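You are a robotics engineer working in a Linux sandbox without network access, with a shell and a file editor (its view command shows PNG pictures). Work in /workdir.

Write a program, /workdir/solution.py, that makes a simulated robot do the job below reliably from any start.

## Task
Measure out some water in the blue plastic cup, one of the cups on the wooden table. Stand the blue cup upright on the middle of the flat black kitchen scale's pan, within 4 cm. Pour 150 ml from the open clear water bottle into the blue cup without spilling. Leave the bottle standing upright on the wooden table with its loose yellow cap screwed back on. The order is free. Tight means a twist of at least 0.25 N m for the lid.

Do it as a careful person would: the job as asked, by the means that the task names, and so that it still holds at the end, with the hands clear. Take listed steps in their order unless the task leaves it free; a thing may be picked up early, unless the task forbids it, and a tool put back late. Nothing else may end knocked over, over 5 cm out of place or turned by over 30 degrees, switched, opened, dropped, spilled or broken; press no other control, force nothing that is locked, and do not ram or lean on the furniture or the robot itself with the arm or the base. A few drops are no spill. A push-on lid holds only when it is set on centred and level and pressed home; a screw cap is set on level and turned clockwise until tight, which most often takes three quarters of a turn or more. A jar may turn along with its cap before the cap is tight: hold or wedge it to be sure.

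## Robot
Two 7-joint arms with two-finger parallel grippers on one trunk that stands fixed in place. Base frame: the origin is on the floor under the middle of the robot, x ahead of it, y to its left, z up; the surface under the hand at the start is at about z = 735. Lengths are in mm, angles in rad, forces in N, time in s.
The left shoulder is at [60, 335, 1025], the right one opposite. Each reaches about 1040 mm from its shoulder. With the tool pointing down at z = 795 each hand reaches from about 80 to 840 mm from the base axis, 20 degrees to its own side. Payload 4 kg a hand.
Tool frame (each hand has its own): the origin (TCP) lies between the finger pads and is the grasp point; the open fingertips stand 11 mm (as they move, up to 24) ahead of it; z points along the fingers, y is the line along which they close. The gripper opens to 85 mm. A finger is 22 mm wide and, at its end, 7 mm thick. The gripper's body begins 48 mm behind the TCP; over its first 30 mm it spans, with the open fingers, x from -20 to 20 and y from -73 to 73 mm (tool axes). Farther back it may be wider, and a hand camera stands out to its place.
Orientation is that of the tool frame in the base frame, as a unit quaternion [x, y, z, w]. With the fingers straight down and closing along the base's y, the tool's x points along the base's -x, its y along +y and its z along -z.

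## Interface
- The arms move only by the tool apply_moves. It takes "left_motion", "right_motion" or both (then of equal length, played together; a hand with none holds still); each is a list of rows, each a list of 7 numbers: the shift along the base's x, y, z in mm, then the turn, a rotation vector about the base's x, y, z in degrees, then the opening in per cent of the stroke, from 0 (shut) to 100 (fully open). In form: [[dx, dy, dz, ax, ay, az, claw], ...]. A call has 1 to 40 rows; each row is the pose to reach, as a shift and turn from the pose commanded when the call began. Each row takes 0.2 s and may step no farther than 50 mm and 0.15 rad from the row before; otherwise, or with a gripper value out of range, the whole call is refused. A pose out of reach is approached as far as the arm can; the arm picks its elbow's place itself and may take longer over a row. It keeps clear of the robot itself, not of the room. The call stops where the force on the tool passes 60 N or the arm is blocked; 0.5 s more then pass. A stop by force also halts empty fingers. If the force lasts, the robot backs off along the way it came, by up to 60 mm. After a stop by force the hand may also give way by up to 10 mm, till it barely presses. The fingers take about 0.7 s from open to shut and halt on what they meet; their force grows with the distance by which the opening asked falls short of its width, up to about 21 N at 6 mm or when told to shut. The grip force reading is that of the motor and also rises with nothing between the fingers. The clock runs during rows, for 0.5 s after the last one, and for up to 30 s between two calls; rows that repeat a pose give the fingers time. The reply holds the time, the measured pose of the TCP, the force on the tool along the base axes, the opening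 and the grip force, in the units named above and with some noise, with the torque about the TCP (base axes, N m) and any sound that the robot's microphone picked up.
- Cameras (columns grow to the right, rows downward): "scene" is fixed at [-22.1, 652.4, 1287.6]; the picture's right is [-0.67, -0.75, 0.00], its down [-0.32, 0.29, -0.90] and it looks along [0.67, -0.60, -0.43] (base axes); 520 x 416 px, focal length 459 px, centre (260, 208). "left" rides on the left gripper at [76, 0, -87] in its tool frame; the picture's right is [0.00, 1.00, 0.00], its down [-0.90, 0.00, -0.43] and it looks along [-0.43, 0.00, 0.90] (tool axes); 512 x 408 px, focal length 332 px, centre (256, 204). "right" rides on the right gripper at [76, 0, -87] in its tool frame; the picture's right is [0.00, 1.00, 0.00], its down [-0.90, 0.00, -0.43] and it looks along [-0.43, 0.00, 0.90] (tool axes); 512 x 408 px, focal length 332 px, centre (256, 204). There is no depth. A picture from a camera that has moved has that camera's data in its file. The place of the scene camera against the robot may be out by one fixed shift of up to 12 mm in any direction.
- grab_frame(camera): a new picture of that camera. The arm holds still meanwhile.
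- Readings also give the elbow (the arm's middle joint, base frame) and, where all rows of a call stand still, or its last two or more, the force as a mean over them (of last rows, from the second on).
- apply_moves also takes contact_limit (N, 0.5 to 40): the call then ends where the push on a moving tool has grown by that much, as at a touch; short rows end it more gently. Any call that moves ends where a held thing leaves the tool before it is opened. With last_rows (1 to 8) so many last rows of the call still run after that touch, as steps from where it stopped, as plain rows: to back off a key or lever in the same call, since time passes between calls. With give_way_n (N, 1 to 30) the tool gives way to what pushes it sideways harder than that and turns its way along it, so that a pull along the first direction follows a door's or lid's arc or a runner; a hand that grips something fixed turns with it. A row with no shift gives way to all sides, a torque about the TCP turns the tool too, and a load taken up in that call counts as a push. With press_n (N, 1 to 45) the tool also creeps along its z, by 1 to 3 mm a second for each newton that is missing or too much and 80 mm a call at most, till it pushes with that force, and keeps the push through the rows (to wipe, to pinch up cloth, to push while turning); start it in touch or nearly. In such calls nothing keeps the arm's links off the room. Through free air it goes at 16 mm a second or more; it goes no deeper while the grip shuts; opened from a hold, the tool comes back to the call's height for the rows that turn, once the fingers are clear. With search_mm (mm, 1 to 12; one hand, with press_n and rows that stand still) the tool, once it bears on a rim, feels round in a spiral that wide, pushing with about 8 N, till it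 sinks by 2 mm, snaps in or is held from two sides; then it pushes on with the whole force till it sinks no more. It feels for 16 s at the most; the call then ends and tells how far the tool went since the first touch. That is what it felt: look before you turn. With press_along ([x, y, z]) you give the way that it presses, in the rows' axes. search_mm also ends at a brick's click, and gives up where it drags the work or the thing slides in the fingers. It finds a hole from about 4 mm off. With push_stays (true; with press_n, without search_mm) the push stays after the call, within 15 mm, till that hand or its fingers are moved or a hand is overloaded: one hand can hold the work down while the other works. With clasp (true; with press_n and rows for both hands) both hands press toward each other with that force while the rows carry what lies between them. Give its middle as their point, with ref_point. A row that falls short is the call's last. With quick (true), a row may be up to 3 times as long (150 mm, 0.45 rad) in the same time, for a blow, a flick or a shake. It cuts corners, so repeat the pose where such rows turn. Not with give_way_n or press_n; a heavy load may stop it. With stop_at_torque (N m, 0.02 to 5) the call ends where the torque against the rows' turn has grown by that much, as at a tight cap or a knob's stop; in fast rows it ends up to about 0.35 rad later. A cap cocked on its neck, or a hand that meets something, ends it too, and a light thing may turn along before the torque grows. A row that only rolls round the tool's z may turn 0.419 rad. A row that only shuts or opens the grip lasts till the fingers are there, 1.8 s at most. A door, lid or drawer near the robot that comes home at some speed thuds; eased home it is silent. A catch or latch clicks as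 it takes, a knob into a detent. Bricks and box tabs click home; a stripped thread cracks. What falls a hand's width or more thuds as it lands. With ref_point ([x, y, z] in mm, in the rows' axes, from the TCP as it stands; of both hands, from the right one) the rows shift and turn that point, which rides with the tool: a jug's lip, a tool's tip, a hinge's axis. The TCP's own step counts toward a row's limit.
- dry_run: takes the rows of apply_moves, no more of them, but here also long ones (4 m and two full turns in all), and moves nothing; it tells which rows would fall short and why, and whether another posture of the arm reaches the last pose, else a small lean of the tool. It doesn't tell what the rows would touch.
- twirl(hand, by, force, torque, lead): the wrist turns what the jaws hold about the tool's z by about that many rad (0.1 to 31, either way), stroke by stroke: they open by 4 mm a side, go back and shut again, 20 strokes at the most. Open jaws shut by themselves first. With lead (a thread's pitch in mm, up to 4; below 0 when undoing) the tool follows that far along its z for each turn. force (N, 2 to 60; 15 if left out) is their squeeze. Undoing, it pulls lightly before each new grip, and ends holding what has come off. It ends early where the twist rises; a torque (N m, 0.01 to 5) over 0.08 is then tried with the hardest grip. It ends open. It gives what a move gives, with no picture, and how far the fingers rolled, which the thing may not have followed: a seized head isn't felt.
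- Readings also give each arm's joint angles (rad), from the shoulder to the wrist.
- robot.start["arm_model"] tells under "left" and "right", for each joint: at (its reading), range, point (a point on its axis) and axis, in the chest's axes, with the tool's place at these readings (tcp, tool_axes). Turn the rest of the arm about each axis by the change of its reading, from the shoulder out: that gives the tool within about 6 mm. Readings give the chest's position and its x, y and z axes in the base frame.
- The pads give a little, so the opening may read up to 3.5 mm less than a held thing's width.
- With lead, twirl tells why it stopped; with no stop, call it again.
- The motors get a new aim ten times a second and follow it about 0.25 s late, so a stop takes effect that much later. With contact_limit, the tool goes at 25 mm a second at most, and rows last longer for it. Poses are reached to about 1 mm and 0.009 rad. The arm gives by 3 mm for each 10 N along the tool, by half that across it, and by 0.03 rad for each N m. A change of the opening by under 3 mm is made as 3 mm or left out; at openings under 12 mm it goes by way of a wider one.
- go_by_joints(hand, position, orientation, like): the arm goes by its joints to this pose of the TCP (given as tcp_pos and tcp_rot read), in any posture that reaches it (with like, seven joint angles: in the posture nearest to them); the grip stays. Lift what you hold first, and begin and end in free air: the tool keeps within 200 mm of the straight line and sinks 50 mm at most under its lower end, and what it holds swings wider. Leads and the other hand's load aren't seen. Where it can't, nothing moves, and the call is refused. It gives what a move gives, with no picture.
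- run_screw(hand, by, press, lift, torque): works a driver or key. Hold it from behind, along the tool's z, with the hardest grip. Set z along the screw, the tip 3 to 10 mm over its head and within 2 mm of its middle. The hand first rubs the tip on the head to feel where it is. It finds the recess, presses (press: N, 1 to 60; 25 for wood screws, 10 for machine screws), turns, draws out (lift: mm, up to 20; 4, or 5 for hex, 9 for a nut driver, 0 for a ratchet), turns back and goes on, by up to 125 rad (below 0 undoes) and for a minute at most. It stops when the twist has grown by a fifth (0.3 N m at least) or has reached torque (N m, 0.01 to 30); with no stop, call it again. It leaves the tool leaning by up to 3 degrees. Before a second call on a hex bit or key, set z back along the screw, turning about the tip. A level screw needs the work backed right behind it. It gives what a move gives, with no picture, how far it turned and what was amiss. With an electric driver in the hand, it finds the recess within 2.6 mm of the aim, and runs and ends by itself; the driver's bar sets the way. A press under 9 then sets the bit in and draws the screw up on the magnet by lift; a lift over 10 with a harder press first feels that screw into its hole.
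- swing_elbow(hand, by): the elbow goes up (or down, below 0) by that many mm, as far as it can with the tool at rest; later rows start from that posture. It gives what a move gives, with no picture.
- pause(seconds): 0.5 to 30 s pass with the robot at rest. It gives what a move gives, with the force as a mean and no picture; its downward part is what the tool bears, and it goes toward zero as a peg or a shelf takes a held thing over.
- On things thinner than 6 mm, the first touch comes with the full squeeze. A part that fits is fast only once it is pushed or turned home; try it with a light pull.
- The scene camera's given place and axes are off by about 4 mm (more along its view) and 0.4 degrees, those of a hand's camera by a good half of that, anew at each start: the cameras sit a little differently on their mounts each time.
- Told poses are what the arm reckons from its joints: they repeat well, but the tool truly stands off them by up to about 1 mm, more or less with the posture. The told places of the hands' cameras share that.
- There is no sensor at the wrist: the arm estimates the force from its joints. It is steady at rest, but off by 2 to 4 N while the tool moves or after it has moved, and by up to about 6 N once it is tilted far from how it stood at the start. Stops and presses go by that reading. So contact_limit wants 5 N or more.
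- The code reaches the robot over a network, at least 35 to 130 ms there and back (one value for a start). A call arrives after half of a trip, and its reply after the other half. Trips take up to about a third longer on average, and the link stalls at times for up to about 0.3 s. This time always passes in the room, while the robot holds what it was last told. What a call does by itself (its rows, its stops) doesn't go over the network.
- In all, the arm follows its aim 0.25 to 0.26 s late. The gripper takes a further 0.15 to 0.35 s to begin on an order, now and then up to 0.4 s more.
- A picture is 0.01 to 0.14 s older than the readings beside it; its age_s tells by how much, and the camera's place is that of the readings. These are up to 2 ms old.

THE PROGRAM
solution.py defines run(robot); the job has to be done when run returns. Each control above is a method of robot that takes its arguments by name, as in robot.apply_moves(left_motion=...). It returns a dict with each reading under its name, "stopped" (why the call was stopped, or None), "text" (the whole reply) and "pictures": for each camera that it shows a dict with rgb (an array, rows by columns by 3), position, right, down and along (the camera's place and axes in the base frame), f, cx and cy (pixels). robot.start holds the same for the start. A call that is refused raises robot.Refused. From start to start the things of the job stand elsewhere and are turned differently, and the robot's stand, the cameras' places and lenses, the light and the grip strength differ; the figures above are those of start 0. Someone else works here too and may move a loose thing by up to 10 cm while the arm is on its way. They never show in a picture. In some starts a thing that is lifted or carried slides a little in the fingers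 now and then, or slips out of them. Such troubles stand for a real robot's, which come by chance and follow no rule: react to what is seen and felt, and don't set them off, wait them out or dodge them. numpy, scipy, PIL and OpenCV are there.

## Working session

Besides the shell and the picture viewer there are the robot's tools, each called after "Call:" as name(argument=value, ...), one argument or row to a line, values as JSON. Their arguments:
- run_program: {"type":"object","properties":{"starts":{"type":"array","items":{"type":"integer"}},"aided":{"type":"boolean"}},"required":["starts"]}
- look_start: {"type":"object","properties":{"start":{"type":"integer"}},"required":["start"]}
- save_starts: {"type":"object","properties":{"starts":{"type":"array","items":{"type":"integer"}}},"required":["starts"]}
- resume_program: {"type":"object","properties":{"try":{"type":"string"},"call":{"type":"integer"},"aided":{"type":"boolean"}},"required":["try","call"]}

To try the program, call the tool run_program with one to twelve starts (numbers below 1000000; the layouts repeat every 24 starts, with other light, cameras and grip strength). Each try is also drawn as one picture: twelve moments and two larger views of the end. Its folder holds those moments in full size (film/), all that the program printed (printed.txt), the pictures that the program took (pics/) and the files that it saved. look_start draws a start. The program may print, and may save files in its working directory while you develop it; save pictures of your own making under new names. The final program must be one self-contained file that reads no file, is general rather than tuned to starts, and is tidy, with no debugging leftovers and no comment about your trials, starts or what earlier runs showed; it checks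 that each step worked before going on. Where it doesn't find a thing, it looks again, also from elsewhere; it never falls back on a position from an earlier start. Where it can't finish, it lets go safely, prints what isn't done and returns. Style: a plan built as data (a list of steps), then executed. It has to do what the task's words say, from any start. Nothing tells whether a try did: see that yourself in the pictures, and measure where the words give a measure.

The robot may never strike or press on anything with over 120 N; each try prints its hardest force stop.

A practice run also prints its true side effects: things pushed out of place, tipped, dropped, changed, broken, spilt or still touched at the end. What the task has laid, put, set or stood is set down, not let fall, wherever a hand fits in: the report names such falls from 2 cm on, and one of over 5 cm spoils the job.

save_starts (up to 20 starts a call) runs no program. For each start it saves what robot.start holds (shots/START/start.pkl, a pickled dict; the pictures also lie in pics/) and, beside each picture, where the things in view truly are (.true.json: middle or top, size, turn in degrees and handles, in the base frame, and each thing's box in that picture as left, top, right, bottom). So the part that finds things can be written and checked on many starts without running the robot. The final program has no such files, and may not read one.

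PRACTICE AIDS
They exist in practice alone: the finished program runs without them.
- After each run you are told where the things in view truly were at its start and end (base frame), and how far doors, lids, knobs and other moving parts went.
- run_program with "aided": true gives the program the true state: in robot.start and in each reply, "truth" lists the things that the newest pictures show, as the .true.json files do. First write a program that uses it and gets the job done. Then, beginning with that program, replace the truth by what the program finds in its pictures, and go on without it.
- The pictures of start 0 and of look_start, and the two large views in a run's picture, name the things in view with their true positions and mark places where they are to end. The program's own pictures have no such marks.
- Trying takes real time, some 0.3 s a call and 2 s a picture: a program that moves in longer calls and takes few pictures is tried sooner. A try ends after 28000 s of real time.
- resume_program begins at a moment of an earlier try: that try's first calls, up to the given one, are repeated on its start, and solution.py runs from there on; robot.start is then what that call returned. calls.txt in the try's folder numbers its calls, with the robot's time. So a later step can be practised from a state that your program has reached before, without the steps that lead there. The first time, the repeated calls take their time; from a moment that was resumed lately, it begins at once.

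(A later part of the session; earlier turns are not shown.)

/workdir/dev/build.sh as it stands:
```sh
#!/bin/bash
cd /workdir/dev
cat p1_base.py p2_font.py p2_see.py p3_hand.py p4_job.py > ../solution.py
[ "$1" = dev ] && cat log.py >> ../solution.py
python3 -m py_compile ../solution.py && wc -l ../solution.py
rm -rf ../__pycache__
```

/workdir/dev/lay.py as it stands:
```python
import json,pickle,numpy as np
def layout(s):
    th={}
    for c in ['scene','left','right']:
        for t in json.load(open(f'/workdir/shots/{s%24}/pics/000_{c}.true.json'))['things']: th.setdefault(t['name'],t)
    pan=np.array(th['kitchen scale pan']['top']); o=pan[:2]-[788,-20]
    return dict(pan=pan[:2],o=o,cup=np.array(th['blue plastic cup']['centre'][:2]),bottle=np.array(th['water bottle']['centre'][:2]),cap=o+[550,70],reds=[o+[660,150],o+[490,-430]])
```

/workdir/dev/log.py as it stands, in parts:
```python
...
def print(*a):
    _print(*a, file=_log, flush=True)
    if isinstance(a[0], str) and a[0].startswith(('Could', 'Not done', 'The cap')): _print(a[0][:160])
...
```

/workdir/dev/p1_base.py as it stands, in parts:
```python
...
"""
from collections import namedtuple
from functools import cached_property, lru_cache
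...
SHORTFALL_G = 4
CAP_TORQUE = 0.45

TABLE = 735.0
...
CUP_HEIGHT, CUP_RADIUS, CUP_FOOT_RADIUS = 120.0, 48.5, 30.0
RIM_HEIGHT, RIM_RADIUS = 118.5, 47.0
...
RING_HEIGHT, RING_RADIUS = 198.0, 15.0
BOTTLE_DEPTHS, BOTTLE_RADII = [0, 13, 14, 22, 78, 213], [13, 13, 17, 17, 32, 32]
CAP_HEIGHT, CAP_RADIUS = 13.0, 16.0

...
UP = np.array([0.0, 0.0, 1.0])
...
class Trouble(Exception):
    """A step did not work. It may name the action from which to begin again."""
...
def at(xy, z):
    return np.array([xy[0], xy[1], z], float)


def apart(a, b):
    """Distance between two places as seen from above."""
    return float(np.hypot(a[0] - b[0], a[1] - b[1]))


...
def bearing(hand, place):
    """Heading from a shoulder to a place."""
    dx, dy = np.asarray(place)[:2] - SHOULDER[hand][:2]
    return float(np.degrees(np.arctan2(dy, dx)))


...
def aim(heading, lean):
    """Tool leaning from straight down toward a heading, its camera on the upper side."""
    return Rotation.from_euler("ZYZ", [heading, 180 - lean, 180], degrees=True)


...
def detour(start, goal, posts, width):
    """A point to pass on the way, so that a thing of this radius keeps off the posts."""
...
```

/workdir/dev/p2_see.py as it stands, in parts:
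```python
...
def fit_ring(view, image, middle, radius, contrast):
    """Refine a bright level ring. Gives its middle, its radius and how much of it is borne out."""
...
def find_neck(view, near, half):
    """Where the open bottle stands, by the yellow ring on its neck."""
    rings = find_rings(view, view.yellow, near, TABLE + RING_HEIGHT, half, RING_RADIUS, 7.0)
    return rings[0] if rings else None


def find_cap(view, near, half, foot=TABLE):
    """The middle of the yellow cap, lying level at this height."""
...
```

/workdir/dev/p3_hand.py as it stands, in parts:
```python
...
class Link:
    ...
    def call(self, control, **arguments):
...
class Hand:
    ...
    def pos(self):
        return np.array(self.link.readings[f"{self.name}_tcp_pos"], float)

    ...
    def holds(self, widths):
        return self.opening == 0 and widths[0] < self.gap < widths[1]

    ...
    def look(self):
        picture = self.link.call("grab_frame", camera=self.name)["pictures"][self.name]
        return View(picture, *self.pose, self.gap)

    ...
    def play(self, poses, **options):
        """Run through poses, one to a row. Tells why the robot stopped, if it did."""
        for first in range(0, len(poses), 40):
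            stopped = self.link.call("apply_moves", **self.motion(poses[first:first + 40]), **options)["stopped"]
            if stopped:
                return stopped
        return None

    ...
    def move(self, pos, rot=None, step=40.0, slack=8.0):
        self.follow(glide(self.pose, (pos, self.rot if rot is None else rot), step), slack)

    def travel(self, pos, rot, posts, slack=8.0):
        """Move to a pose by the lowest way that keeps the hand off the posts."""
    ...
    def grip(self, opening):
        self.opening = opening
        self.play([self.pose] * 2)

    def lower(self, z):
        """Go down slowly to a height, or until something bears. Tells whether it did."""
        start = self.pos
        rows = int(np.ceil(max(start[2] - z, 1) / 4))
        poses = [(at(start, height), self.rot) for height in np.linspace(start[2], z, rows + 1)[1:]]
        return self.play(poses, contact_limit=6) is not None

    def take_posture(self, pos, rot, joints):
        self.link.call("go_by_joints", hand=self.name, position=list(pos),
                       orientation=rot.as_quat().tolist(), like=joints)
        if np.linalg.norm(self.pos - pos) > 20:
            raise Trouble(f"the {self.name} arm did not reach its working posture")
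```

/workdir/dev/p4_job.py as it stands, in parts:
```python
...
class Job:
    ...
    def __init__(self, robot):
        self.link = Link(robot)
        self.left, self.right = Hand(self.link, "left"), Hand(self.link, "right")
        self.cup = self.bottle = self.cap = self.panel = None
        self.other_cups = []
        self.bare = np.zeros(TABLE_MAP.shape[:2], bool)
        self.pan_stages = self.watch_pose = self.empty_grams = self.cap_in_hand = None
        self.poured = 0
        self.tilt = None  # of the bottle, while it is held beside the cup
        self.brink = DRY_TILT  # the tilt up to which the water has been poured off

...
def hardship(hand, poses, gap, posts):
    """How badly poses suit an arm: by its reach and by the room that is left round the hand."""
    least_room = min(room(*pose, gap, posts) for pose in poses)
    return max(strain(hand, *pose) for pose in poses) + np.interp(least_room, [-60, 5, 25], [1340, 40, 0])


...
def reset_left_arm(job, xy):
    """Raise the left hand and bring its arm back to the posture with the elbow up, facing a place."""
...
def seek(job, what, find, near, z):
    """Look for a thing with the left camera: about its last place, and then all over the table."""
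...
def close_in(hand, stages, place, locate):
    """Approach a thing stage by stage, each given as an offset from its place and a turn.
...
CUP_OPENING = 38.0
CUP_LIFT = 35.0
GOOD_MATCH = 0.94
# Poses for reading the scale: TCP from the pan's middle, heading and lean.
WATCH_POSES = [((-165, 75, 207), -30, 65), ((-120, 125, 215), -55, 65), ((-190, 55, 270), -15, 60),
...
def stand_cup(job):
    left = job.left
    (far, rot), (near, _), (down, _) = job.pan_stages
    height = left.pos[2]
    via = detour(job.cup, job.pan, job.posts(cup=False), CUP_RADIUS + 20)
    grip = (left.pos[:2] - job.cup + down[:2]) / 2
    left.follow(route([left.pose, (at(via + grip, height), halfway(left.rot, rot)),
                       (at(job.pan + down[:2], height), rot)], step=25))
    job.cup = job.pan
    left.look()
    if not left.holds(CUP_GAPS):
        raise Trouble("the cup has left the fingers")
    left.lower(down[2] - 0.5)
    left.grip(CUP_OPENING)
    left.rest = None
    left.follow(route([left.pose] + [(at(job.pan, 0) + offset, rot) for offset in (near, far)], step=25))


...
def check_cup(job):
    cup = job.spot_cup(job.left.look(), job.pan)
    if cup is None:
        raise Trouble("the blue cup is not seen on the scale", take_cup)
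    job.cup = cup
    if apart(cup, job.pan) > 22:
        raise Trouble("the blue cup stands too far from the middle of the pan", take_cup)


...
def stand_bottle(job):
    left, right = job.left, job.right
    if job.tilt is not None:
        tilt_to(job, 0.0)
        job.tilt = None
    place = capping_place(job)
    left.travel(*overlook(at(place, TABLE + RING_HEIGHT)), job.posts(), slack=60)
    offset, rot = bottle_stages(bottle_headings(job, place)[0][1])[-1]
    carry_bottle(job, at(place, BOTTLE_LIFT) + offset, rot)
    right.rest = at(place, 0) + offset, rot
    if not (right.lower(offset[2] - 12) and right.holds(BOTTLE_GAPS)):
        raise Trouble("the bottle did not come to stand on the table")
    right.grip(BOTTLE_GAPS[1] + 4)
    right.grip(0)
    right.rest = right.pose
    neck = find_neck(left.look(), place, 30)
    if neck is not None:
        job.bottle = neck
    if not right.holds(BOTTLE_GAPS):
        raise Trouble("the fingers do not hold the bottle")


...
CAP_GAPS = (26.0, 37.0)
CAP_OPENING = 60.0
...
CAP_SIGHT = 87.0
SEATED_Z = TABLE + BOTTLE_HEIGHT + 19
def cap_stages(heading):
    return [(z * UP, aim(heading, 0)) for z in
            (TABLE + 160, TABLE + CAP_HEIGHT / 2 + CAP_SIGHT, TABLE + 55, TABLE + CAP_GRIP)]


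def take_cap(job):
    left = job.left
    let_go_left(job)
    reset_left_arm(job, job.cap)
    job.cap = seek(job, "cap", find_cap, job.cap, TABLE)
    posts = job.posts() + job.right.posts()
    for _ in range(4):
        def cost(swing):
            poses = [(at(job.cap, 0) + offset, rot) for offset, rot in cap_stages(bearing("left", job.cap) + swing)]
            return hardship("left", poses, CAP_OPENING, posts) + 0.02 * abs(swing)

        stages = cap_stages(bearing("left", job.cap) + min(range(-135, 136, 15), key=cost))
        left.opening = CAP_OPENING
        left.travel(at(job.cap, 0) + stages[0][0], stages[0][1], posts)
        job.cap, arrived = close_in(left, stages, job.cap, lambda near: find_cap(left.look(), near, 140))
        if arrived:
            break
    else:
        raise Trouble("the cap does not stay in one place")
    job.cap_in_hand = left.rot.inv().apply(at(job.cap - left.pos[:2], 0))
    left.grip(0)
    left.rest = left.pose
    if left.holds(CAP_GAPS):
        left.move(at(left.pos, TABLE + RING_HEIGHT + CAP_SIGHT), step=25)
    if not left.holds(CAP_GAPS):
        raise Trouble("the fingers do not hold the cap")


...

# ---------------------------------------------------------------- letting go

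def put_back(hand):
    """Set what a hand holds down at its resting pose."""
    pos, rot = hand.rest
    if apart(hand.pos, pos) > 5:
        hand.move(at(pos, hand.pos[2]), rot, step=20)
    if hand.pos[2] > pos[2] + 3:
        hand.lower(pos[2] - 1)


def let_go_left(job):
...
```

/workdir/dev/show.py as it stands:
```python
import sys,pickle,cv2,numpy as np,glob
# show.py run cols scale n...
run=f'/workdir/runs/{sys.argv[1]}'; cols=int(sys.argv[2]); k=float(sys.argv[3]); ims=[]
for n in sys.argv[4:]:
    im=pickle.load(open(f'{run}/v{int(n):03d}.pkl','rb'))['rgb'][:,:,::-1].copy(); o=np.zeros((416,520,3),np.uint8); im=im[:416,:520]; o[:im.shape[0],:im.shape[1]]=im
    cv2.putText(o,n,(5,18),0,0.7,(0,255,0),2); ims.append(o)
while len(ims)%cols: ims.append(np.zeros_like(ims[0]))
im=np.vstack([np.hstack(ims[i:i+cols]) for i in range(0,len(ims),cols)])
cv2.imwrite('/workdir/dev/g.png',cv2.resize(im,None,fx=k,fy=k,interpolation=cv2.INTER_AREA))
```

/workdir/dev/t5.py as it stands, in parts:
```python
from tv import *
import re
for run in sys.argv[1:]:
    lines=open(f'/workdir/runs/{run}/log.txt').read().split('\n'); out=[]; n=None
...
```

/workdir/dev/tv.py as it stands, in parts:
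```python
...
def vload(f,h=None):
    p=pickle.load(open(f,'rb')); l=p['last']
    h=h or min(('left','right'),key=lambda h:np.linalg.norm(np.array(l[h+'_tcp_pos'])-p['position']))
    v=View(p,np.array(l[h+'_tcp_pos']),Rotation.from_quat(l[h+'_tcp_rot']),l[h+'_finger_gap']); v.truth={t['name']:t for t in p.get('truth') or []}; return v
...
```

```bash
cd /workdir/dev; cat > ed.py <<'E'
def sub(f,a,b,n=1):
    s=open(f).read(); assert s.count(a)>=1,(f,a); assert n!=1 or s.count(a)==1,(f,a,s.count(a)); open(f,'w').write(s.replace(a,b))
def block(f,start,end,new):
    s=open(f).read(); i=s.index(start); j=s.index(end,i) if end else len(s); open(f,'w').write(s[:i]+new+s[j:])
E
python3 - <<'E'
from ed import *
f='p4_job.py'
sub('p1_base.py','from collections import','import re\nfrom collections import')
sub('p1_base.py','CAP_TORQUE = 0.45','CAP_TORQUE, LEAST_TORQUE = 0.45, 0.3')
sub('p1_base.py','CAP_HEIGHT, CAP_RADIUS = 13.0, 16.0','CAP_HEIGHT, CAP_RADIUS, THREAD_PITCH = 13.0, 16.0, 3.0')
sub('p3_hand.py','''    def take_posture(''','''    def set_down(self, z, beyond):
        """Lower what is held to where it should bear. A touch well above that has to come twice."""
        for _ in range(4):
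            before = self.pos[2]
            if not self.lower(z - beyond):
                return False
            if self.pos[2] < z + 12 or self.pos[2] > before - 2:
                break
        return True

    def take_posture(''')
sub(f,'self.empty_grams = self.cap_in_hand = None','self.empty_grams = None\n        self.cap_on_neck = False')
sub(f,'''    via = detour(job.cup, job.pan, job.posts(cup=False), CUP_RADIUS + 20)
''','''    place = at(job.pan, 0) + CUP_SWING * at(down, 0) / np.hypot(*down[:2])
    via = detour(job.cup, job.pan, job.posts(cup=False), CUP_RADIUS + 20)
''')
sub(f,'''(at(job.pan + down[:2], height), rot)]''','''(at(place + down, height), rot)]''')
sub(f,'''[(at(job.pan, 0) + offset, rot) for offset in (near, far)]''','''[(place + offset, rot) for offset in (near, far)]''')
sub(f,'+ CUP_SWING * at','- CUP_SWING * at')
sub(f,'CUP_LIFT = 35.0\n','CUP_LIFT = 35.0\nCUP_SWING = 6.0  # how far the hanging cup\'s foot swings toward the fingers\n')
sub(f,'left.lower(down[2] - 0.5)','left.set_down(down[2], 0.5)')
sub(f,'job.pan) > 22','job.pan) > 28')
sub(f,'right.lower(offset[2] - 12)','right.set_down(offset[2], 12)')
block(f,'def take_cap','# ---------------------------------------------------------------- letting go','''def plan_cap(job, posts):
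    def cost(stages):
        return hardship("left", [(at(job.cap, 0) + offset, rot) for offset, rot in stages], CAP_OPENING, posts)

    swings = sorted(range(-135, 136, 15), key=abs)
    return min((cap_stages(bearing("left", job.cap) + swing) for swing in swings), key=cost)


def grip_loose_cap(job):
    left = job.left
    let_go_left(job)
    reset_left_arm(job, job.cap)
    job.cap = seek(job, "cap", find_cap, job.cap, TABLE)
    posts = job.posts() + job.right.posts()
    for _ in range(4):
        stages = plan_cap(job, posts)
        left.opening = CAP_OPENING
        left.travel(at(job.cap, 0) + stages[0][0], stages[0][1], posts)
        job.cap, arrived = close_in(left, stages, job.cap, lambda near: find_cap(left.look(), near, 140))
        if arrived:
            break
    else:
        raise Trouble("the cap does not stay in one place")
    left.grip(0)
    left.rest = left.pose


def take_cap(job):
    """Lift the cap from the table, or from the neck if it has not gone on properly."""
    left = job.left
    if job.cap_on_neck:
        job.link.call("twirl", hand="left", by=-12, force=15, lead=-THREAD_PITCH)
        job.cap_on_neck, left.opening = False, 0
    else:
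        grip_loose_cap(job)
    if left.holds(CAP_GAPS):
        left.move(at(left.pos, TABLE + RING_HEIGHT + CAP_SIGHT), step=25)
    if not left.holds(CAP_GAPS):
        raise Trouble("the fingers do not hold the cap")


def seat_cap(job):
    """Sight the neck from opposite sides, which cancels the camera's own error, and set the cap on."""
    left = job.left
    ahead = bearing("left", job.bottle)
    above = at(job.bottle, TABLE + RING_HEIGHT + CAP_SIGHT)
    sightings = []
    for swing in (0, -90, 0, 90):
        left.move(above, aim(ahead + swing, 0))
        if swing:
            sightings.append(find_neck(left.look(), job.bottle, 30))
    if any(sighting is None for sighting in sightings):
        raise Trouble("the bottle's neck is not seen from above")
    job.bottle = np.mean(sightings, axis=0)
    # The same error has put the cap off the middle of the pads, along their width.
    camera_error = left.rot.inv().apply(at(sightings[1] - job.bottle, 0))
    print("      neck", job.bottle, "camera", camera_error, "in hand", np.zeros(3))
    rot = aim(ahead + 45, 0)
    place = at(job.bottle, 0) + rot.apply([0.8 * camera_error[0], 0, 0])
    left.move(at(place, SEATED_Z + 18), rot)
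    left.move(at(place, SEATED_Z + 14), rot)
    if not (left.set_down(SEATED_Z, 12) and left.holds(CAP_GAPS)):
        raise Trouble("the cap did not meet the neck")
    if left.pos[2] > SEATED_Z + 1.5:
        left.play([left.pose] * 3, press_n=8, search_mm=5)


def tighten_cap(job):
    """Turn the cap until it is tight. A stop within half a turn means that it sits cocked."""
    job.cap_on_neck = True
    reply = job.link.call("twirl", hand="left", by=12, force=15, torque=CAP_TORQUE, lead=THREAD_PITCH)
    job.left.opening = CAP_OPENING
    reason = reply["stopped"] or ""
    slip = re.search(r"slip, at about ([\\d.]+) N m", reason)
    if "rose to the torque" not in reason and not (slip and float(slip[1]) >= LEAST_TORQUE):
        raise Trouble("the cap did not come tight")
    if reply["fingers rolled"] < np.pi:
        raise Trouble("the cap has jammed before it was home")


''')
sub(f,'''    if apart(hand.pos, pos) > 5:
        hand.move(at(pos, hand.pos[2]), rot, step=20)
    if hand.pos[2] > pos[2] + 3:
        hand.lower(pos[2] - 1)''','''    if apart(hand.pos, pos) > 5:
        hand.move(hand.pos + 25 * UP, step=20)
        hand.move(at(pos, hand.pos[2]), rot, step=20)
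    if hand.pos[2] > pos[2] + 3:
        hand.set_down(pos[2], 1)''')
E
./build.sh dev
```

```text
1281 ../solution.py
```

Call:
run_program(
  starts=[30,32,34,35,37,38,39,40,42,27],
  aided=true,
)

```text
start 30: the program ran to its end; ended at 252 s after 182 calls; force stops 0; side effects: none; picture: runs/014_start30/film.png
truly, at the start (base frame, mm): blue plastic cup middle [760.0, 284.0, 795.0], turned 9.0 degrees; kitchen scale pan top [788.0, -20.0, 753.0], turned -90.0 degrees; water bottle middle [522.0, -87.0, 841.0], turned 98.0 degrees; wooden table extension top [714.0, -160.0, 735.0], turned -90.0 degrees; emergency stop button middle [575.0, 588.0, 1090.0], slid to 0.0 (shut 0.0, open 8.0); enable button middle [505.0, 574.0, 853.0], slid to -0.0 (shut 0.0, open 4.0); round file middle [434.0, -214.0, 747.0], turned -78.0 degrees; solder spool middle [398.0, 663.0, 750.0], turned -90.0 degrees; cabinet mains switch middle [510.0, 573.0, 762.0], turned to 10.0 degrees (shut -10.0, open 10.0); cup marked SCREWS middle [490.0, -430.0, 795.0], turned -90.0 degrees; sponge middle [670.0, -180.0, 751.0]
truly, at the end (base frame, mm): blue plastic cup middle [788.0, -21.0, 813.0], turned -24.0 degrees; kitchen scale pan top [788.0, -20.0, 753.0], turned -90.0 degrees; water bottle middle [526.0, -80.0, 841.0], turned 94.0 degrees; wooden table extension top [714.0, -160.0, 735.0], turned -90.0 degrees; lid middle [526.0, -80.0, 945.0], turned 142.0 degrees; cup marked SCREWS middle [490.0, -430.0, 795.0], turned -90.0 degrees; cup marked SPARE middle [660.0, 150.0, 795.0], turned -90.0 degrees; kitchen scale tare button middle [684.0, -75.0, 754.0], slid to -0.0 (shut 0.0, open 2.0); kitchen scale middle [770.0, -20.0, 744.0],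 turned -90.0 degrees; circuit board middle [660.0, -350.0, 741.0], turned -90.0 degrees; round file middle [434.0, -214.0, 747.0], turned -78.0 degrees; sponge middle [670.0, -180.0, 751.0]; angle bracket middle [450.0, 110.0, 750.0], turned -65.0 degrees
truly, parts that move: emergency stop button slides from 0 (shut) to 8 (open) mm: 0 at the start, 0 to 0 on the way, 0 at the end; enable button slides from 0 (shut) to 4 (open) mm: -0 at the start, -0 to -0 on the way, -0 at the end; cabinet mains switch turns from -10 (shut) to 10 (open) degrees: 10 at the start, 10 to 10 on the way, 10 at the end; kitchen scale tare button slides from 0 (shut) to 2 (open) mm: -0 at the start, -0 to -0 on the way, -0 at the end; station power switch turns from -10 (shut) to 10 (open) degrees: -10 at the start, -10 to -10 on the way, -10 at the end
The cap is on the bottle and the cup holds 151 g of water.

start 32: the program ran to its end; ended at 244 s after 190 calls; force stops 0; side effects: none; picture: runs/014_start32/film.png
truly, at the start (base frame, mm): blue plastic cup middle [828.0, 160.0, 795.0], turned 91.0 degrees; kitchen scale pan top [788.0, -70.0, 753.0], turned -90.0 degrees; water bottle middle [435.0, -89.0, 841.0], turned 28.0 degrees; wooden table extension top [714.0, -210.0, 735.0], turned -90.0 degrees; round file middle [434.0, -264.0, 747.0], turned -78.0 degrees; cup marked SCREWS middle [490.0, -480.0, 795.0], turned -90.0 degrees
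truly, at the end (base frame, mm): blue plastic cup middle [792.0, -73.0, 813.0], turned 66.0 degrees; water bottle middle [481.0, -117.0, 841.0], turned 23.0 degrees; wooden table extension top [714.0, -210.0, 735.0], turned -90.0 degrees; lid middle [481.0, -117.0, 945.0], turned 15.0 degrees; cup marked SPARE middle [660.0, 100.0, 795.0], turned -90.0 degrees; cup marked SCREWS middle [490.0, -480.0, 795.0], turned -90.0 degrees; kitchen scale tare button middle [684.0, -125.0, 754.0], slid to -0.0 (shut 0.0, open 2.0); kitchen scale middle [770.0, -70.0, 744.0], turned -90.0 degrees; round file middle [434.0, -264.0, 747.0], turned -78.0 degrees; circuit board middle [660.0, -400.0, 741.0], turned -90.0 degrees; sponge middle [670.0, -230.0, 751.0]; angle bracket middle [450.0, 60.0, 750.0], turned -65.0 degrees
truly, parts that move: kitchen scale tare button slides from 0 (shut) to 2 (open) mm: -0 at the start, -0 to -0 on the way, -0 at the end; station power switch turns from -10 (shut) to 10 (open) degrees: -10 at the start, -10 to -10 on the way, -10 at the end; temperature dial turns from 0 (shut) to 270 (open) degrees: 0 at the start, 0 to 0 on the way, 0 at the end
The cap is on the bottle and the cup holds 154 g of water.

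start 34: the program ran to its end; ended at 229 s after 185 calls; force stops 0; side effects: none; picture: runs/014_start34/film.png
truly, at the start (base frame, mm): blue plastic cup middle [894.0, 174.0, 795.0], turned -170.0 degrees; kitchen scale pan top [788.0, -70.0, 753.0], turned -90.0 degrees; water bottle middle [554.0, -148.0, 841.0], turned -45.0 degrees; wooden table extension top [714.0, -210.0, 735.0], turned -90.0 degrees; enable button middle [505.0, 524.0, 853.0], slid to -0.0 (shut 0.0, open 4.0); round file middle [434.0, -264.0, 747.0], turned -78.0 degrees; solder spool middle [398.0, 613.0, 750.0], turned -90.0 degrees; cup marked SCREWS middle [490.0, -480.0, 795.0], turned -90.0 degrees; cabinet mains switch middle [509.0, 523.0, 762.0], turned to 10.0 degrees (shut -10.0, open 10.0); drive cabinet middle [707.0, 513.0, 905.0], turned -73.0 degrees
truly, at the end (base frame, mm): blue plastic cup middle [791.0, -72.0, 813.0], turned 157.0 degrees; kitchen scale pan top [788.0, -70.0, 753.0], turned -90.0 degrees; water bottle middle [485.0, -121.0, 841.0], turned -30.0 degrees; wooden table extension top [714.0, -210.0, 735.0], turned -90.0 degrees; lid middle [485.0, -121.0, 945.0], turned 15.0 degrees; cup marked SPARE middle [660.0, 100.0, 795.0], turned -90.0 degrees; cup marked SCREWS middle [490.0, -480.0, 795.0], turned -90.0 degrees; kitchen scale tare button middle [684.0, -125.0, 754.0], slid to -0.0 (shut 0.0, open 2.0); kitchen scale middle [770.0, -70.0, 744.0], turned -90.0 degrees; round file middle [434.0, -264.0, 747.0], turned -78.0 degrees; circuit board middle [660.0, -400.0, 741.0], turned -90.0 degrees; sponge middle [670.0, -230.0, 751.0]; angle bracket middle [450.0, 60.0, 750.0], turned -65.0 degrees
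truly, parts that move: enable button slides from 0 (shut) to 4 (open) mm: -0 at the start, -0 to -0 on the way, -0 at the end; cabinet mains switch turns from -10 (shut) to 10 (open) degrees: 10 at the start, 10 to 10 on the way, 10 at the end; kitchen scale tare button slides from 0 (shut) to 2 (open) mm: -0 at the start, -0 to -0 on the way, -0 at the end; station power switch turns from -10 (shut) to 10 (open) degrees: -10 at the start, -10 to -10 on the way, -10 at the end
The cap is on the bottle and the cup holds 148 g of water.

start 35: the program ran to its end; ended at 245 s after 185 calls; force stops 0; side effects: none; picture: runs/014_start35/film.png
truly, at the start (base frame, mm): blue plastic cup middle [786.0, 209.0, 795.0], turned -8.0 degrees; kitchen scale pan top [738.0, -70.0, 753.0], turned -90.0 degrees; water bottle middle [553.0, -59.0, 841.0], turned 111.0 degrees; wooden table extension top [664.0, -210.0, 735.0], turned -90.0 degrees; emergency stop button middle [525.0, 538.0, 1090.0], slid to 0.0 (shut 0.0, open 8.0); enable button middle [455.0, 524.0, 853.0], slid to -0.0 (shut 0.0, open 4.0); solder spool middle [348.0, 613.0, 750.0], turned -90.0 degrees; round file middle [384.0, -264.0, 747.0], turned -78.0 degrees; cabinet mains switch middle [459.0, 523.0, 762.0], turned to 10.0 degrees (shut -10.0, open 10.0); drive cabinet middle [657.0, 513.0, 905.0], turned -73.0 degrees; sponge middle [620.0, -230.0, 751.0]; taped plastic cup middle [566.0, 694.0, 795.0], turned -90.0 degrees; kitchen scale tare button middle [634.0, -125.0, 754.0], slid to -0.0 (shut 0.0, open 2.0); lid middle [500.0, 20.0, 741.0], turned -90.0 degrees; cup marked SCREWS middle [440.0, -480.0, 795.0], turned -90.0 degrees
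truly, at the end (base frame, mm): blue plastic cup middle [742.0, -67.0, 813.0], turned -39.0 degrees; water bottle middle [475.0, -129.0, 841.0], turned 115.0 degrees; wooden table extension top [664.0, -210.0, 735.0], turned -90.0 degrees; lid middle [475.0, -129.0, 945.0], turned 137.0 degrees; cup marked SPARE middle [610.0, 100.0, 795.0], turned -90.0 degrees; cup marked SCREWS middle [440.0, -480.0, 795.0], turned -90.0 degrees; kitchen scale tare button middle [634.0, -125.0, 754.0], slid to -0.0 (shut 0.0, open 2.0); kitchen scale middle [720.0, -70.0, 744.0], turned -90.0 degrees; circuit board middle [610.0, -400.0, 741.0], turned -90.0 degrees; sponge middle [620.0, -230.0, 751.0]; round file middle [384.0, -264.0, 747.0], turned -78.0 degrees; soldering iron middle [753.0, -360.0, 784.0], turned -90.0 degrees; angle bracket middle [400.0, 60.0, 750.0], turned -65.0 degrees
truly, parts that move: emergency stop button slides from 0 (shut) to 8 (open) mm: 0 at the start, 0 to 0 on the way, 0 at the end; enable button slides from 0 (shut) to 4 (open) mm: -0 at the start, -0 to -0 on the way, -0 at the end; cabinet mains switch turns from -10 (shut) to 10 (open) degrees: 10 at the start, 10 to 10 on the way, 10 at the end; kitchen scale tare button slides from 0 (shut) to 2 (open) mm: -0 at the start, -0 to -0 on the way, -0 at the end; station power switch turns from -10 (shut) to 10 (open) degrees: -10 at the start, -10 to -10 on the way, -10 at the end
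The cap is on the bottle and the cup holds 150 g of water.

start 37: the program ran to its end; ended at 257 s after 194 calls; force stops 0; side effects: none; picture: runs/014_start37/film.png
truly, at the start (base frame, mm): blue plastic cup middle [874.0, 256.0, 795.0], turned 30.0 degrees; kitchen scale pan top [788.0, -20.0, 753.0], turned -90.0 degrees; water bottle middle [522.0, -92.0, 841.0], turned -4.0 degrees; wooden table extension top [714.0, -160.0, 735.0], turned -90.0 degrees; emergency stop button middle [575.0, 588.0, 1090.0], slid to 0.0 (shut 0.0, open 8.0); enable button middle [505.0, 574.0, 853.0], slid to -0.0 (shut 0.0, open 4.0); round file middle [434.0, -214.0, 747.0], turned -78.0 degrees; solder spool middle [398.0, 663.0, 750.0], turned -90.0 degrees; cabinet mains switch middle [510.0, 573.0, 762.0], turned to 10.0 degrees (shut -10.0, open 10.0); cup marked SCREWS middle [490.0, -430.0, 795.0], turned -90.0 degrees
truly, at the end (base frame, mm): blue plastic cup middle [788.0, -22.0, 813.0], turned -4.0 degrees; water bottle middle [527.0, -78.0, 841.0], turned -5.0 degrees; wooden table extension top [714.0, -160.0, 735.0], turned -90.0 degrees; lid middle [527.0, -78.0, 945.0], turned 137.0 degrees; cup marked SCREWS middle [490.0, -430.0, 795.0], turned -90.0 degrees; cup marked SPARE middle [660.0, 150.0, 795.0], turned -90.0 degrees; kitchen scale tare button middle [684.0, -75.0, 754.0], slid to -0.0 (shut 0.0, open 2.0); kitchen scale middle [770.0, -20.0, 744.0], turned -90.0 degrees; circuit board middle [660.0, -350.0, 741.0], turned -90.0 degrees; round file middle [434.0, -214.0, 747.0], turned -78.0 degrees; sponge middle [670.0, -180.0, 751.0]; angle bracket middle [450.0, 110.0, 750.0], turned -65.0 degrees
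truly, parts that move: emergency stop button slides from 0 (shut) to 8 (open) mm: 0 at the start, 0 to 0 on the way, 0 at the end; enable button slides from 0 (shut) to 4 (open) mm: -0 at the start, -0 to -0 on the way, -0 at the end; cabinet mains switch turns from -10 (shut) to 10 (open) degrees: 10 at the start, 10 to 10 on the way, 10 at the end; kitchen scale tare button slides from 0 (shut) to 2 (open) mm: -0 at the start, -0 to -0 on the way, -0 at the end; station power switch turns from -10 (shut) to 10 (open) degrees: -10 at the start, -10 to -10 on the way, -10 at the end
Could not pick up the blue cup: the thing was lost from sight on the way in
The cap is on the bottle and the cup holds 152 g of water.

start 38: the program ran to its end; ended at 230 s after 191 calls; force stops 0; side effects: none; picture: runs/014_start38/film.png
truly, at the start (base frame, mm): blue plastic cup middle [953.0, 147.0, 795.0], turned 87.0 degrees; kitchen scale pan top [788.0, -20.0, 753.0], turned -90.0 degrees; water bottle middle [432.0, -1.0, 841.0], turned -175.0 degrees; wooden table extension top [714.0, -160.0, 735.0], turned -90.0 degrees; round file middle [434.0, -214.0, 747.0], turned -78.0 degrees; angle bracket middle [450.0, 110.0, 750.0], turned -65.0 degrees
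truly, at the end (base frame, mm): blue plastic cup middle [793.0, -26.0, 813.0], turned 54.0 degrees; kitchen scale pan top [788.0, -20.0, 753.0], turned -90.0 degrees; water bottle middle [525.0, -79.0, 841.0], turned 175.0 degrees; wooden table extension top [714.0, -160.0, 735.0], turned -90.0 degrees; cup marked SPARE middle [663.0, 151.0, 795.0], turned -91.0 degrees; round file middle [434.0, -214.0, 747.0], turned -78.0 degrees; lid middle [613.0, 149.0, 741.0], turned -6.0 degrees; sponge middle [670.0, -180.0, 751.0]; angle bracket middle [450.0, 110.0, 750.0], turned -65.0 degrees; cup marked SCREWS middle [490.0, -430.0, 795.0], turned -90.0 degrees; kitchen scale middle [770.0, -20.0, 744.0], turned -90.0 degrees; circuit board middle [660.0, -350.0, 741.0], turned -90.0 degrees; soldering iron middle [803.0, -310.0, 784.0], turned -90.0 degrees; brass wool tip cleaner middle [840.0, -215.0, 750.0], turned -90.0 degrees; drive cabinet middle [707.0, 563.0, 905.0], turned -73.0 degrees; iron rest middle [820.0, -310.0, 763.0], turned -90.0 degrees
truly, parts that move: kitchen scale tare button slides from 0 (shut) to 2 (open) mm: -0 at the start, -0 to -0 on the way, -0 at the end; temperature dial turns from 0 (shut) to 270 (open) degrees: 0 at the start, 0 to 0 on the way, 0 at the end; station power switch turns from -10 (shut) to 10 (open) degrees: -10 at the start, -10 to -10 on the way, -10 at the end
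Could not pick up the cap: stopped in row 10 (left hand): the held thing left the tool; the commanded pose is now the measured one
Could not pick up the cap: the thing was lost from sight on the way in
Could not pick up the cap: the thing was lost from sight on the way in
Could not pick up the cap: the thing was lost from sight on the way in
Not done: pick up the cap; set the cap on the bottle; screw the cap tight; take the hands away; check the result

start 39: the program ran to its end; ended at 258 s after 192 calls; force stops 0; side effects: none; picture: runs/014_start39/film.png
truly, at the start (base frame, mm): blue plastic cup middle [871.0, 164.0, 795.0], turned -74.0 degrees; kitchen scale pan top [788.0, -20.0, 753.0], turned -90.0 degrees; water bottle middle [597.0, -38.0, 841.0], turned -165.0 degrees; wooden table extension top [714.0, -160.0, 735.0], turned -90.0 degrees; round file middle [434.0, -214.0, 747.0], turned -78.0 degrees; emergency stop button middle [575.0, 588.0, 1090.0], slid to 0.0 (shut 0.0, open 8.0); cup marked SCREWS middle [490.0, -430.0, 795.0], turned -90.0 degrees; angle bracket middle [450.0, 110.0, 750.0], turned -65.0 degrees
truly, at the end (base frame, mm): blue plastic cup middle [791.0, -20.0, 813.0], turned -97.0 degrees; water bottle middle [525.0, -77.0, 841.0], turned -151.0 degrees; wooden table extension top [714.0, -160.0, 735.0], turned -90.0 degrees; lid middle [525.0, -77.0, 945.0], turned 137.0 degrees; cup marked SCREWS middle [490.0, -430.0, 795.0], turned -90.0 degrees; cup marked SPARE middle [660.0, 150.0, 795.0], turned -90.0 degrees; kitchen scale tare button middle [684.0, -75.0, 754.0], slid to -0.0 (shut 0.0, open 2.0); kitchen scale middle [770.0, -20.0, 744.0], turned -90.0 degrees; circuit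 board middle [660.0, -350.0, 741.0], turned -90.0 degrees; round file middle [434.0, -214.0, 747.0], turned -78.0 degrees; sponge middle [670.0, -180.0, 751.0]; angle bracket middle [450.0, 110.0, 750.0], turned -65.0 degrees
truly, parts that move: emergency stop button slides from 0 (shut) to 8 (open) mm: 0 at the start, 0 to 0 on the way, 0 at the end; kitchen scale tare button slides from 0 (shut) to 2 (open) mm: -0 at the start, -0 to -0 on the way, -0 at the end; station power switch turns from -10 (shut) to 10 (open) degrees: -10 at the start, -10 to -10 on the way, -10 at the end
Could not pick up the blue cup: the thing was lost from sight on the way in
The cap is on the bottle and the cup holds 150 g of water.

start 40: the program ran to its end; ended at 247 s after 183 calls; force stops 0; side effects: none; picture: runs/014_start40/film.png
truly, at the start (base frame, mm): blue plastic cup middle [797.0, 156.0, 795.0], turned 63.0 degrees; kitchen scale pan top [738.0, -70.0, 753.0], turned -90.0 degrees; water bottle middle [525.0, -52.0, 841.0], turned -63.0 degrees; wooden table extension top [664.0, -210.0, 735.0], turned -90.0 degrees; round file middle [384.0, -264.0, 747.0], turned -78.0 degrees; cup marked SPARE middle [610.0, 100.0, 795.0], turned -90.0 degrees; angle bracket middle [400.0, 60.0, 750.0], turned -65.0 degrees; enable button middle [455.0, 524.0, 853.0], slid to -0.0 (shut 0.0, open 4.0); lid middle [500.0, 20.0, 741.0], turned -90.0 degrees; sponge middle [620.0, -230.0, 751.0]
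truly, at the end (base frame, mm): blue plastic cup middle [740.0, -67.0, 813.0], turned 35.0 degrees; water bottle middle [479.0, -127.0, 841.0], turned -64.0 degrees; wooden table extension top [664.0, -210.0, 735.0], turned -90.0 degrees; lid middle [478.0, -127.0, 945.0], turned 137.0 degrees; cup marked SPARE middle [610.0, 100.0, 795.0], turned -90.0 degrees; cup marked SCREWS middle [440.0, -480.0, 795.0], turned -90.0 degrees; kitchen scale tare button middle [634.0, -125.0, 754.0], slid to -0.0 (shut 0.0, open 2.0); kitchen scale middle [720.0, -70.0, 744.0], turned -90.0 degrees; circuit board middle [610.0, -400.0, 741.0], turned -90.0 degrees; sponge middle [620.0, -230.0, 751.0]; round file middle [384.0, -264.0, 747.0], turned -78.0 degrees; soldering iron middle [753.0, -360.0, 784.0], turned -90.0 degrees; angle bracket middle [400.0, 60.0, 750.0], turned -65.0 degrees
truly, parts that move: enable button slides from 0 (shut) to 4 (open) mm: -0 at the start, -0 to -0 on the way, -0 at the end; kitchen scale tare button slides from 0 (shut) to 2 (open) mm: -0 at the start, -0 to -0 on the way, -0 at the end; station power switch turns from -10 (shut) to 10 (open) degrees: -10 at the start, -10 to -10 on the way, -10 at the end
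The cap is on the bottle and the cup holds 149 g of water.

start 42: the program ran to its end; ended at 238 s after 186 calls; force stops 0; side effects: none; picture: runs/014_start42/film.png
truly, at the start (base frame, mm): blue plastic cup middle [935.0, 200.0, 795.0], turned -17.0 degrees; kitchen scale pan top [788.0, -70.0, 753.0], turned -90.0 degrees; water bottle middle [424.0, -51.0, 841.0], turned -53.0 degrees; wooden table extension top [714.0, -210.0, 735.0], turned -90.0 degrees; emergency stop button middle [575.0, 538.0, 1090.0], slid to 0.0 (shut 0.0, open 8.0); angle bracket middle [450.0, 60.0, 750.0], turned -65.0 degrees; cup marked SPARE middle [660.0, 100.0, 795.0], turned -90.0 degrees; lid middle [550.0, 20.0, 741.0], turned -90.0 degrees
truly, at the end (base frame, mm): blue plastic cup middle [789.0, -75.0, 813.0], turned -50.0 degrees; water bottle middle [484.0, -119.0, 841.0], turned -61.0 degrees; wooden table extension top [714.0, -210.0, 735.0], turned -90.0 degrees; lid middle [484.0, -119.0, 945.0], turned 16.0 degrees; cup marked SPARE middle [660.0, 100.0, 795.0], turned -90.0 degrees; cup marked SCREWS middle [490.0, -480.0, 795.0], turned -90.0 degrees; kitchen scale tare button middle [684.0, -125.0, 754.0], slid to -0.0 (shut 0.0, open 2.0); kitchen scale middle [770.0, -70.0, 744.0], turned -90.0 degrees; round file middle [434.0, -264.0, 747.0], turned -78.0 degrees; circuit board middle [660.0, -400.0, 741.0], turned -90.0 degrees; sponge middle [670.0, -230.0, 751.0]; angle bracket middle [450.0, 60.0, 750.0], turned -65.0 degrees
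truly, parts that move: emergency stop button slides from 0 (shut) to 8 (open) mm: 0 at the start, 0 to 0 on the way, 0 at the end; kitchen scale tare button slides from 0 (shut) to 2 (open) mm: -0 at the start, -0 to -0 on the way, -0 at the end; station power switch turns from -10 (shut) to 10 (open) degrees: -10 at the start, -10 to -10 on the way, -10 at the end
The cap is on the bottle and the cup holds 152 g of water.

start 27: the program ran to its end; ended at 91 s after 59 calls; force stops 0; side effects: none; picture: runs/014_start27/film.png
truly, at the start (base frame, mm): blue plastic cup middle [920.0, 172.0, 795.0], turned -37.0 degrees; kitchen scale pan top [788.0, -20.0, 753.0], turned -90.0 degrees; water bottle middle [480.0, 12.0, 841.0], turned 110.0 degrees; wooden table extension top [714.0, -160.0, 735.0], turned -90.0 degrees; emergency stop button middle [575.0, 588.0, 1090.0], slid to 0.0 (shut 0.0, open 8.0); round file middle [434.0, -214.0, 747.0], turned -78.0 degrees; enable button middle [505.0, 574.0, 853.0], slid to -0.0 (shut 0.0, open 4.0); cup marked SCREWS middle [490.0, -430.0, 795.0], turned -90.0 degrees; sponge middle [670.0, -180.0, 751.0]; kitchen scale tare button middle [684.0, -75.0, 754.0], slid to -0.0 (shut 0.0, open 2.0); lid middle [550.0, 70.0, 741.0], turned -90.0 degrees; solder spool middle [398.0, 663.0, 750.0], turned -90.0 degrees
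truly, at the end (base frame, mm): blue plastic cup middle [920.0, 172.0, 795.0], turned -37.0 degrees; water bottle middle [480.0, 12.0, 841.0], turned 110.0 degrees; wooden table extension top [714.0, -160.0, 735.0], turned -90.0 degrees; cup marked SPARE middle [660.0, 150.0, 795.0], turned -90.0 degrees; kitchen scale middle [770.0, -20.0, 744.0], turned -90.0 degrees; cup marked SCREWS middle [490.0, -430.0, 795.0], turned -90.0 degrees; kitchen scale tare button middle [684.0, -75.0, 754.0], slid to -0.0 (shut 0.0, open 2.0); circuit board middle [660.0, -350.0, 741.0], turned -90.0 degrees; round file middle [434.0, -214.0, 747.0], turned -78.0 degrees; lid middle [550.0, 70.0, 741.0], turned -90.0 degrees; sponge middle [670.0, -180.0, 751.0]; brass wool tip cleaner middle [840.0, -215.0, 750.0], turned -90.0 degrees
truly, parts that move: emergency stop button slides from 0 (shut) to 8 (open) mm: 0 at the start, 0 to 0 on the way, 0 at the end; enable button slides from 0 (shut) to 4 (open) mm: -0 at the start, -0 to -0 on the way, -0 at the end; kitchen scale tare button slides from 0 (shut) to 2 (open) mm: -0 at the start, -0 to -0 on the way, -0 at the end
Could not pick up the blue cup: the thing was lost from sight on the way in
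Could not pick up the blue cup: the thing was lost from sight on the way in
Could not pick up the blue cup: the thing was lost from sight on the way in
Could not pick up the blue cup: the thing was lost from sight on the way in
Not done: pick up the blue cup; stand the cup on the scale; weigh the empty cup; pick up the bottle; pour the water; stand the bottle on the table; pick up the
```

```bash
cd /workdir/dev; python3 summ2.py 014 | cut -c1-420; for r in 27 37 39; do grep -B5 -m1 "Could not" ../runs/014_start$r/log.txt | sed -e 's/ q \[.*e \[[^]]*\]//' | cut -c1-110; done; awk '/== pick up the cap/{c++} c>=1' ../runs/014_start38/log.txt | sed -e 's/ q \[.*e \[[^]]*\]//' | cut -c1-130 | sed -n 12,40p
```

```text
014_start27 pour [] Could not pick up the blue cup: the thing was lost from sight on the way in; Could not pick up the blue cup: the thing was lost from sight on the way in; Could not pick up the blue cup: the thing was lost from sight on the way in; Could not pick up the blue cup: the thing was lost from sight on the way in; Not done: pick up the blue cup; stand the cup on the scale; weigh the empty cup; pick up the
014_start30 pour ['151'] SEARCH; STOP 167 apply L stopped in row 3 (left hand): it sank and bears again, or is held from two sides; the comm {'the left tool went since the first touch': [-0.5, 0.4, -6.5]}; roll 4.346 z 962.2
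014_start32 pour ['154'] MOVED blue  [828. 160. 795.]->[898. 116. 795.] @20; MOVED blue  [898. 116. 795.]->[905. 111. 795.] @24; roll 4.503 z 963.9
014_start34 pour ['148'] roll 4.52 z 964.6
014_start35 pour ['150'] roll 4.346 z 966.2
014_start37 pour ['152'] MOVED blue  [874. 256. 795.]->[797. 246. 795.] @20; Could not pick up the blue cup: the thing was lost from sight on the way in; roll 4.346 z 964.9
014_start38 pour ['152'] SOUND 163 ain row 10 (left hand): the held thing left the tool; the commanded pose is now the {'heard': 'thud'}; STOP 163 apply L stopped in row 10 (left hand): the held thing left the tool; the commanded pose is now the {'heard': 'thud'}; Could not pick up the cap: stopped in row 10 (left hand): the held thing left the tool; the commanded pose is now the measured one; MOVED lid [550.  70. 74
014_start39 pour ['150'] MOVED blue  [871. 164. 795.]->[817. 135. 795.] @20; Could not pick up the blue cup: the thing was lost from sight on the way in; roll 4.346 z 965.1
014_start40 pour ['149'] roll 4.346 z 964.6
014_start42 pour ['145', '152'] roll 4.503 z 963.9
19 apply L 5  t 42.2 [911.5, 127.2, 893.1] gap 38.4 F [-2.4, -2.0, 1.2]  
20 look left 
21 apply L 3  t 43.8 [918.9, 129.7, 850.0] gap 38.4 F [-1.0, -0.6, 1.4]  
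22 look left 
23 apply L 8  t 46.4 [886.5, 122.1, 958.0] gap 38.4 F [0.9, -0.3, -1.2]  
Could not pick up the blue cup: the thing was lost from sight on the way in
17 apply L 1  t 39.9 [851.9, 196.2, 961.9] gap 38.3 F [2.3, -1.5, 0.9]  
18 look left 
19 apply L 5  t 41.9 [868.4, 204.4, 892.8] gap 38.3 F [0.9, -1.6, 2.2]  
20 look left  [blue  [797.0, 246.0, 795.0] 0]
21 apply L 5  t 44.5 [852.7, 197.4, 960.1] gap 38.3 F [2.6, -1.6, 1.7]  
Could not pick up the blue cup: the thing was lost from sight on the way in
17 apply L 1  t 39.2 [843.2, 110.7, 961.5] gap 38.4 F [2.6, 1.0, -1.1]  
18 look left 
19 apply L 5  t 41.1 [861.4, 115.4, 893.0] gap 38.4 F [2.0, 1.0, -0.9]  
20 look left  [blue  [817.0, 135.0, 795.0] 0]
21 apply L 5  t 43.1 [843.0, 109.8, 961.5] gap 38.4 F [1.5, 1.1, -1.6]  
Could not pick up the blue cup: the thing was lost from sight on the way in
160 apply L 2  t 178.3 [550.8, 69.8, 760.5] gap 60.5 F [0.1, 1.2, 0.5]  
161 look left 
162 apply L 2  t 180.3 [550.3, 70.0, 759.8] gap 31.6 F [-0.3, 1.9, 1.0]  
163 apply L 16  t 182.8 [550.7, 69.6, 933.0] gap 0.0 F [0.2, 0.6, -0.7] stopped in row 10 (left hand): the held thing left the too
Could not pick up the cap: stopped in row 10 (left hand): the held thing left the tool; the commanded pose is now the measured one
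== pick up the cap
164 apply L 2  t 184.4 [550.9, 69.7, 933.3] gap 30.1 F [0.0, 1.0, -0.9]  
165 apply L 6  t 186.2 [550.1, 69.6, 1027.4] gap 30.1 F [0.2, 1.0, 0.2]  
166 apply L 24  t 191.6 [550.6, 69.5, 1124.6] gap 84.9 F [-0.3, 0.6, 5.0]  
167 go_by L 0  t 193.4 [460.1, 117.6, 1125.8] gap 84.9 F [-1.1, 0.7, 2.2]  
168 apply L 2  t 194.4 [433.7, 133.2, 1124.1] gap 84.9 F [1.1, 0.3, 0.8]  
169 look left  [water [525.0, -79.0, 842.0] 0] [lid [613.0, 149.0, 741.0] 180]
170 apply L 11  t 197.7 [615.9, 149.5, 894.9] gap 60.1 F [-3.2, -0.4, 1.8]  
171 apply L 1  t 198.6 [615.9, 149.8, 895.0] gap 60.1 F [-2.1, 3.0, 4.0]  
172 look left  [water [525.0, -79.0, 841.0] 0]
Could not pick up the cap: the thing was lost from sight on the way in
== pick up the cap
173 apply L 8  t 201.0 [615.5, 149.6, 1027.2] gap 60.1 F [-1.7, 0.4, 1.2]  
174 apply L 11  t 203.8 [615.6, 150.2, 1125.3] gap 84.9 F [0.3, 1.4, 4.9]  
175 go_by L 0  t 205.2 [518.8, 182.1, 1125.3] gap 84.9 F [-0.8, 1.1, 3.5]  
176 apply L 2  t 206.3 [489.9, 191.7, 1124.7] gap 84.9 F [0.2, 0.5, 3.7]  
177 look left  [water [525.0, -79.0, 842.0] 0]
178 apply L 11  t 209.7 [615.0, 149.7, 895.1] gap 60.1 F [0.6, 1.2, 0.4]  
179 apply L 1  t 210.5 [615.8, 149.6, 894.7] gap 60.1 F [0.3, 2.2, 1.0]  
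180 look left  [water [525.0, -79.0, 841.0] 0]
Could not pick up the cap: the thing was lost from sight on the way in
== pick up the cap
181 apply L 8  t 213.0 [616.2, 149.4, 1027.3] gap 60.1 F [-0.8, 0.7, 1.6]  
182 apply L 11  t 215.8 [615.3, 149.7, 1124.8] gap 84.9 F [1.2, 1.3, 3.4]  
```

```bash
cd /workdir/dev; python3 show.py 014_start27 3 0.8 18 20 22; cp g.png g1.png;  python3 show.py 014_start38 3 0.8 161 169 172; python3 -c "
import cv2,numpy as np
cv2.imwrite('g.png',np.vstack([cv2.imread('g1.png'),cv2.imread('g.png')]))"; python3 - <<'E'
from tv import *
import p4_old if False else None
E
python3 - <<'E'
from tv import *
for n in (18,20,22):
    v=vload(f'/workdir/runs/014_start27/v{n:03d}.pkl'); print(fit_ring(v,v.white,at((920,172),TABLE+RIM_HEIGHT),RIM_RADIUS,7.0))
E
```

```text
(array([920.3, 175.4, 853.5]), np.float64(48.73772545560418), np.float64(0.7777777777777778))
(array([919.6, 176. , 853.5]), np.float64(49.48197723009032), np.float64(0.6805555555555556))
(array([919.3, 177.3, 853.5]), np.float64(50.695325949344266), np.float64(0.6666666666666666))  File "<stdin>", line 2
    import p4_old if False else None
                  ^^
SyntaxError: invalid syntax
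```

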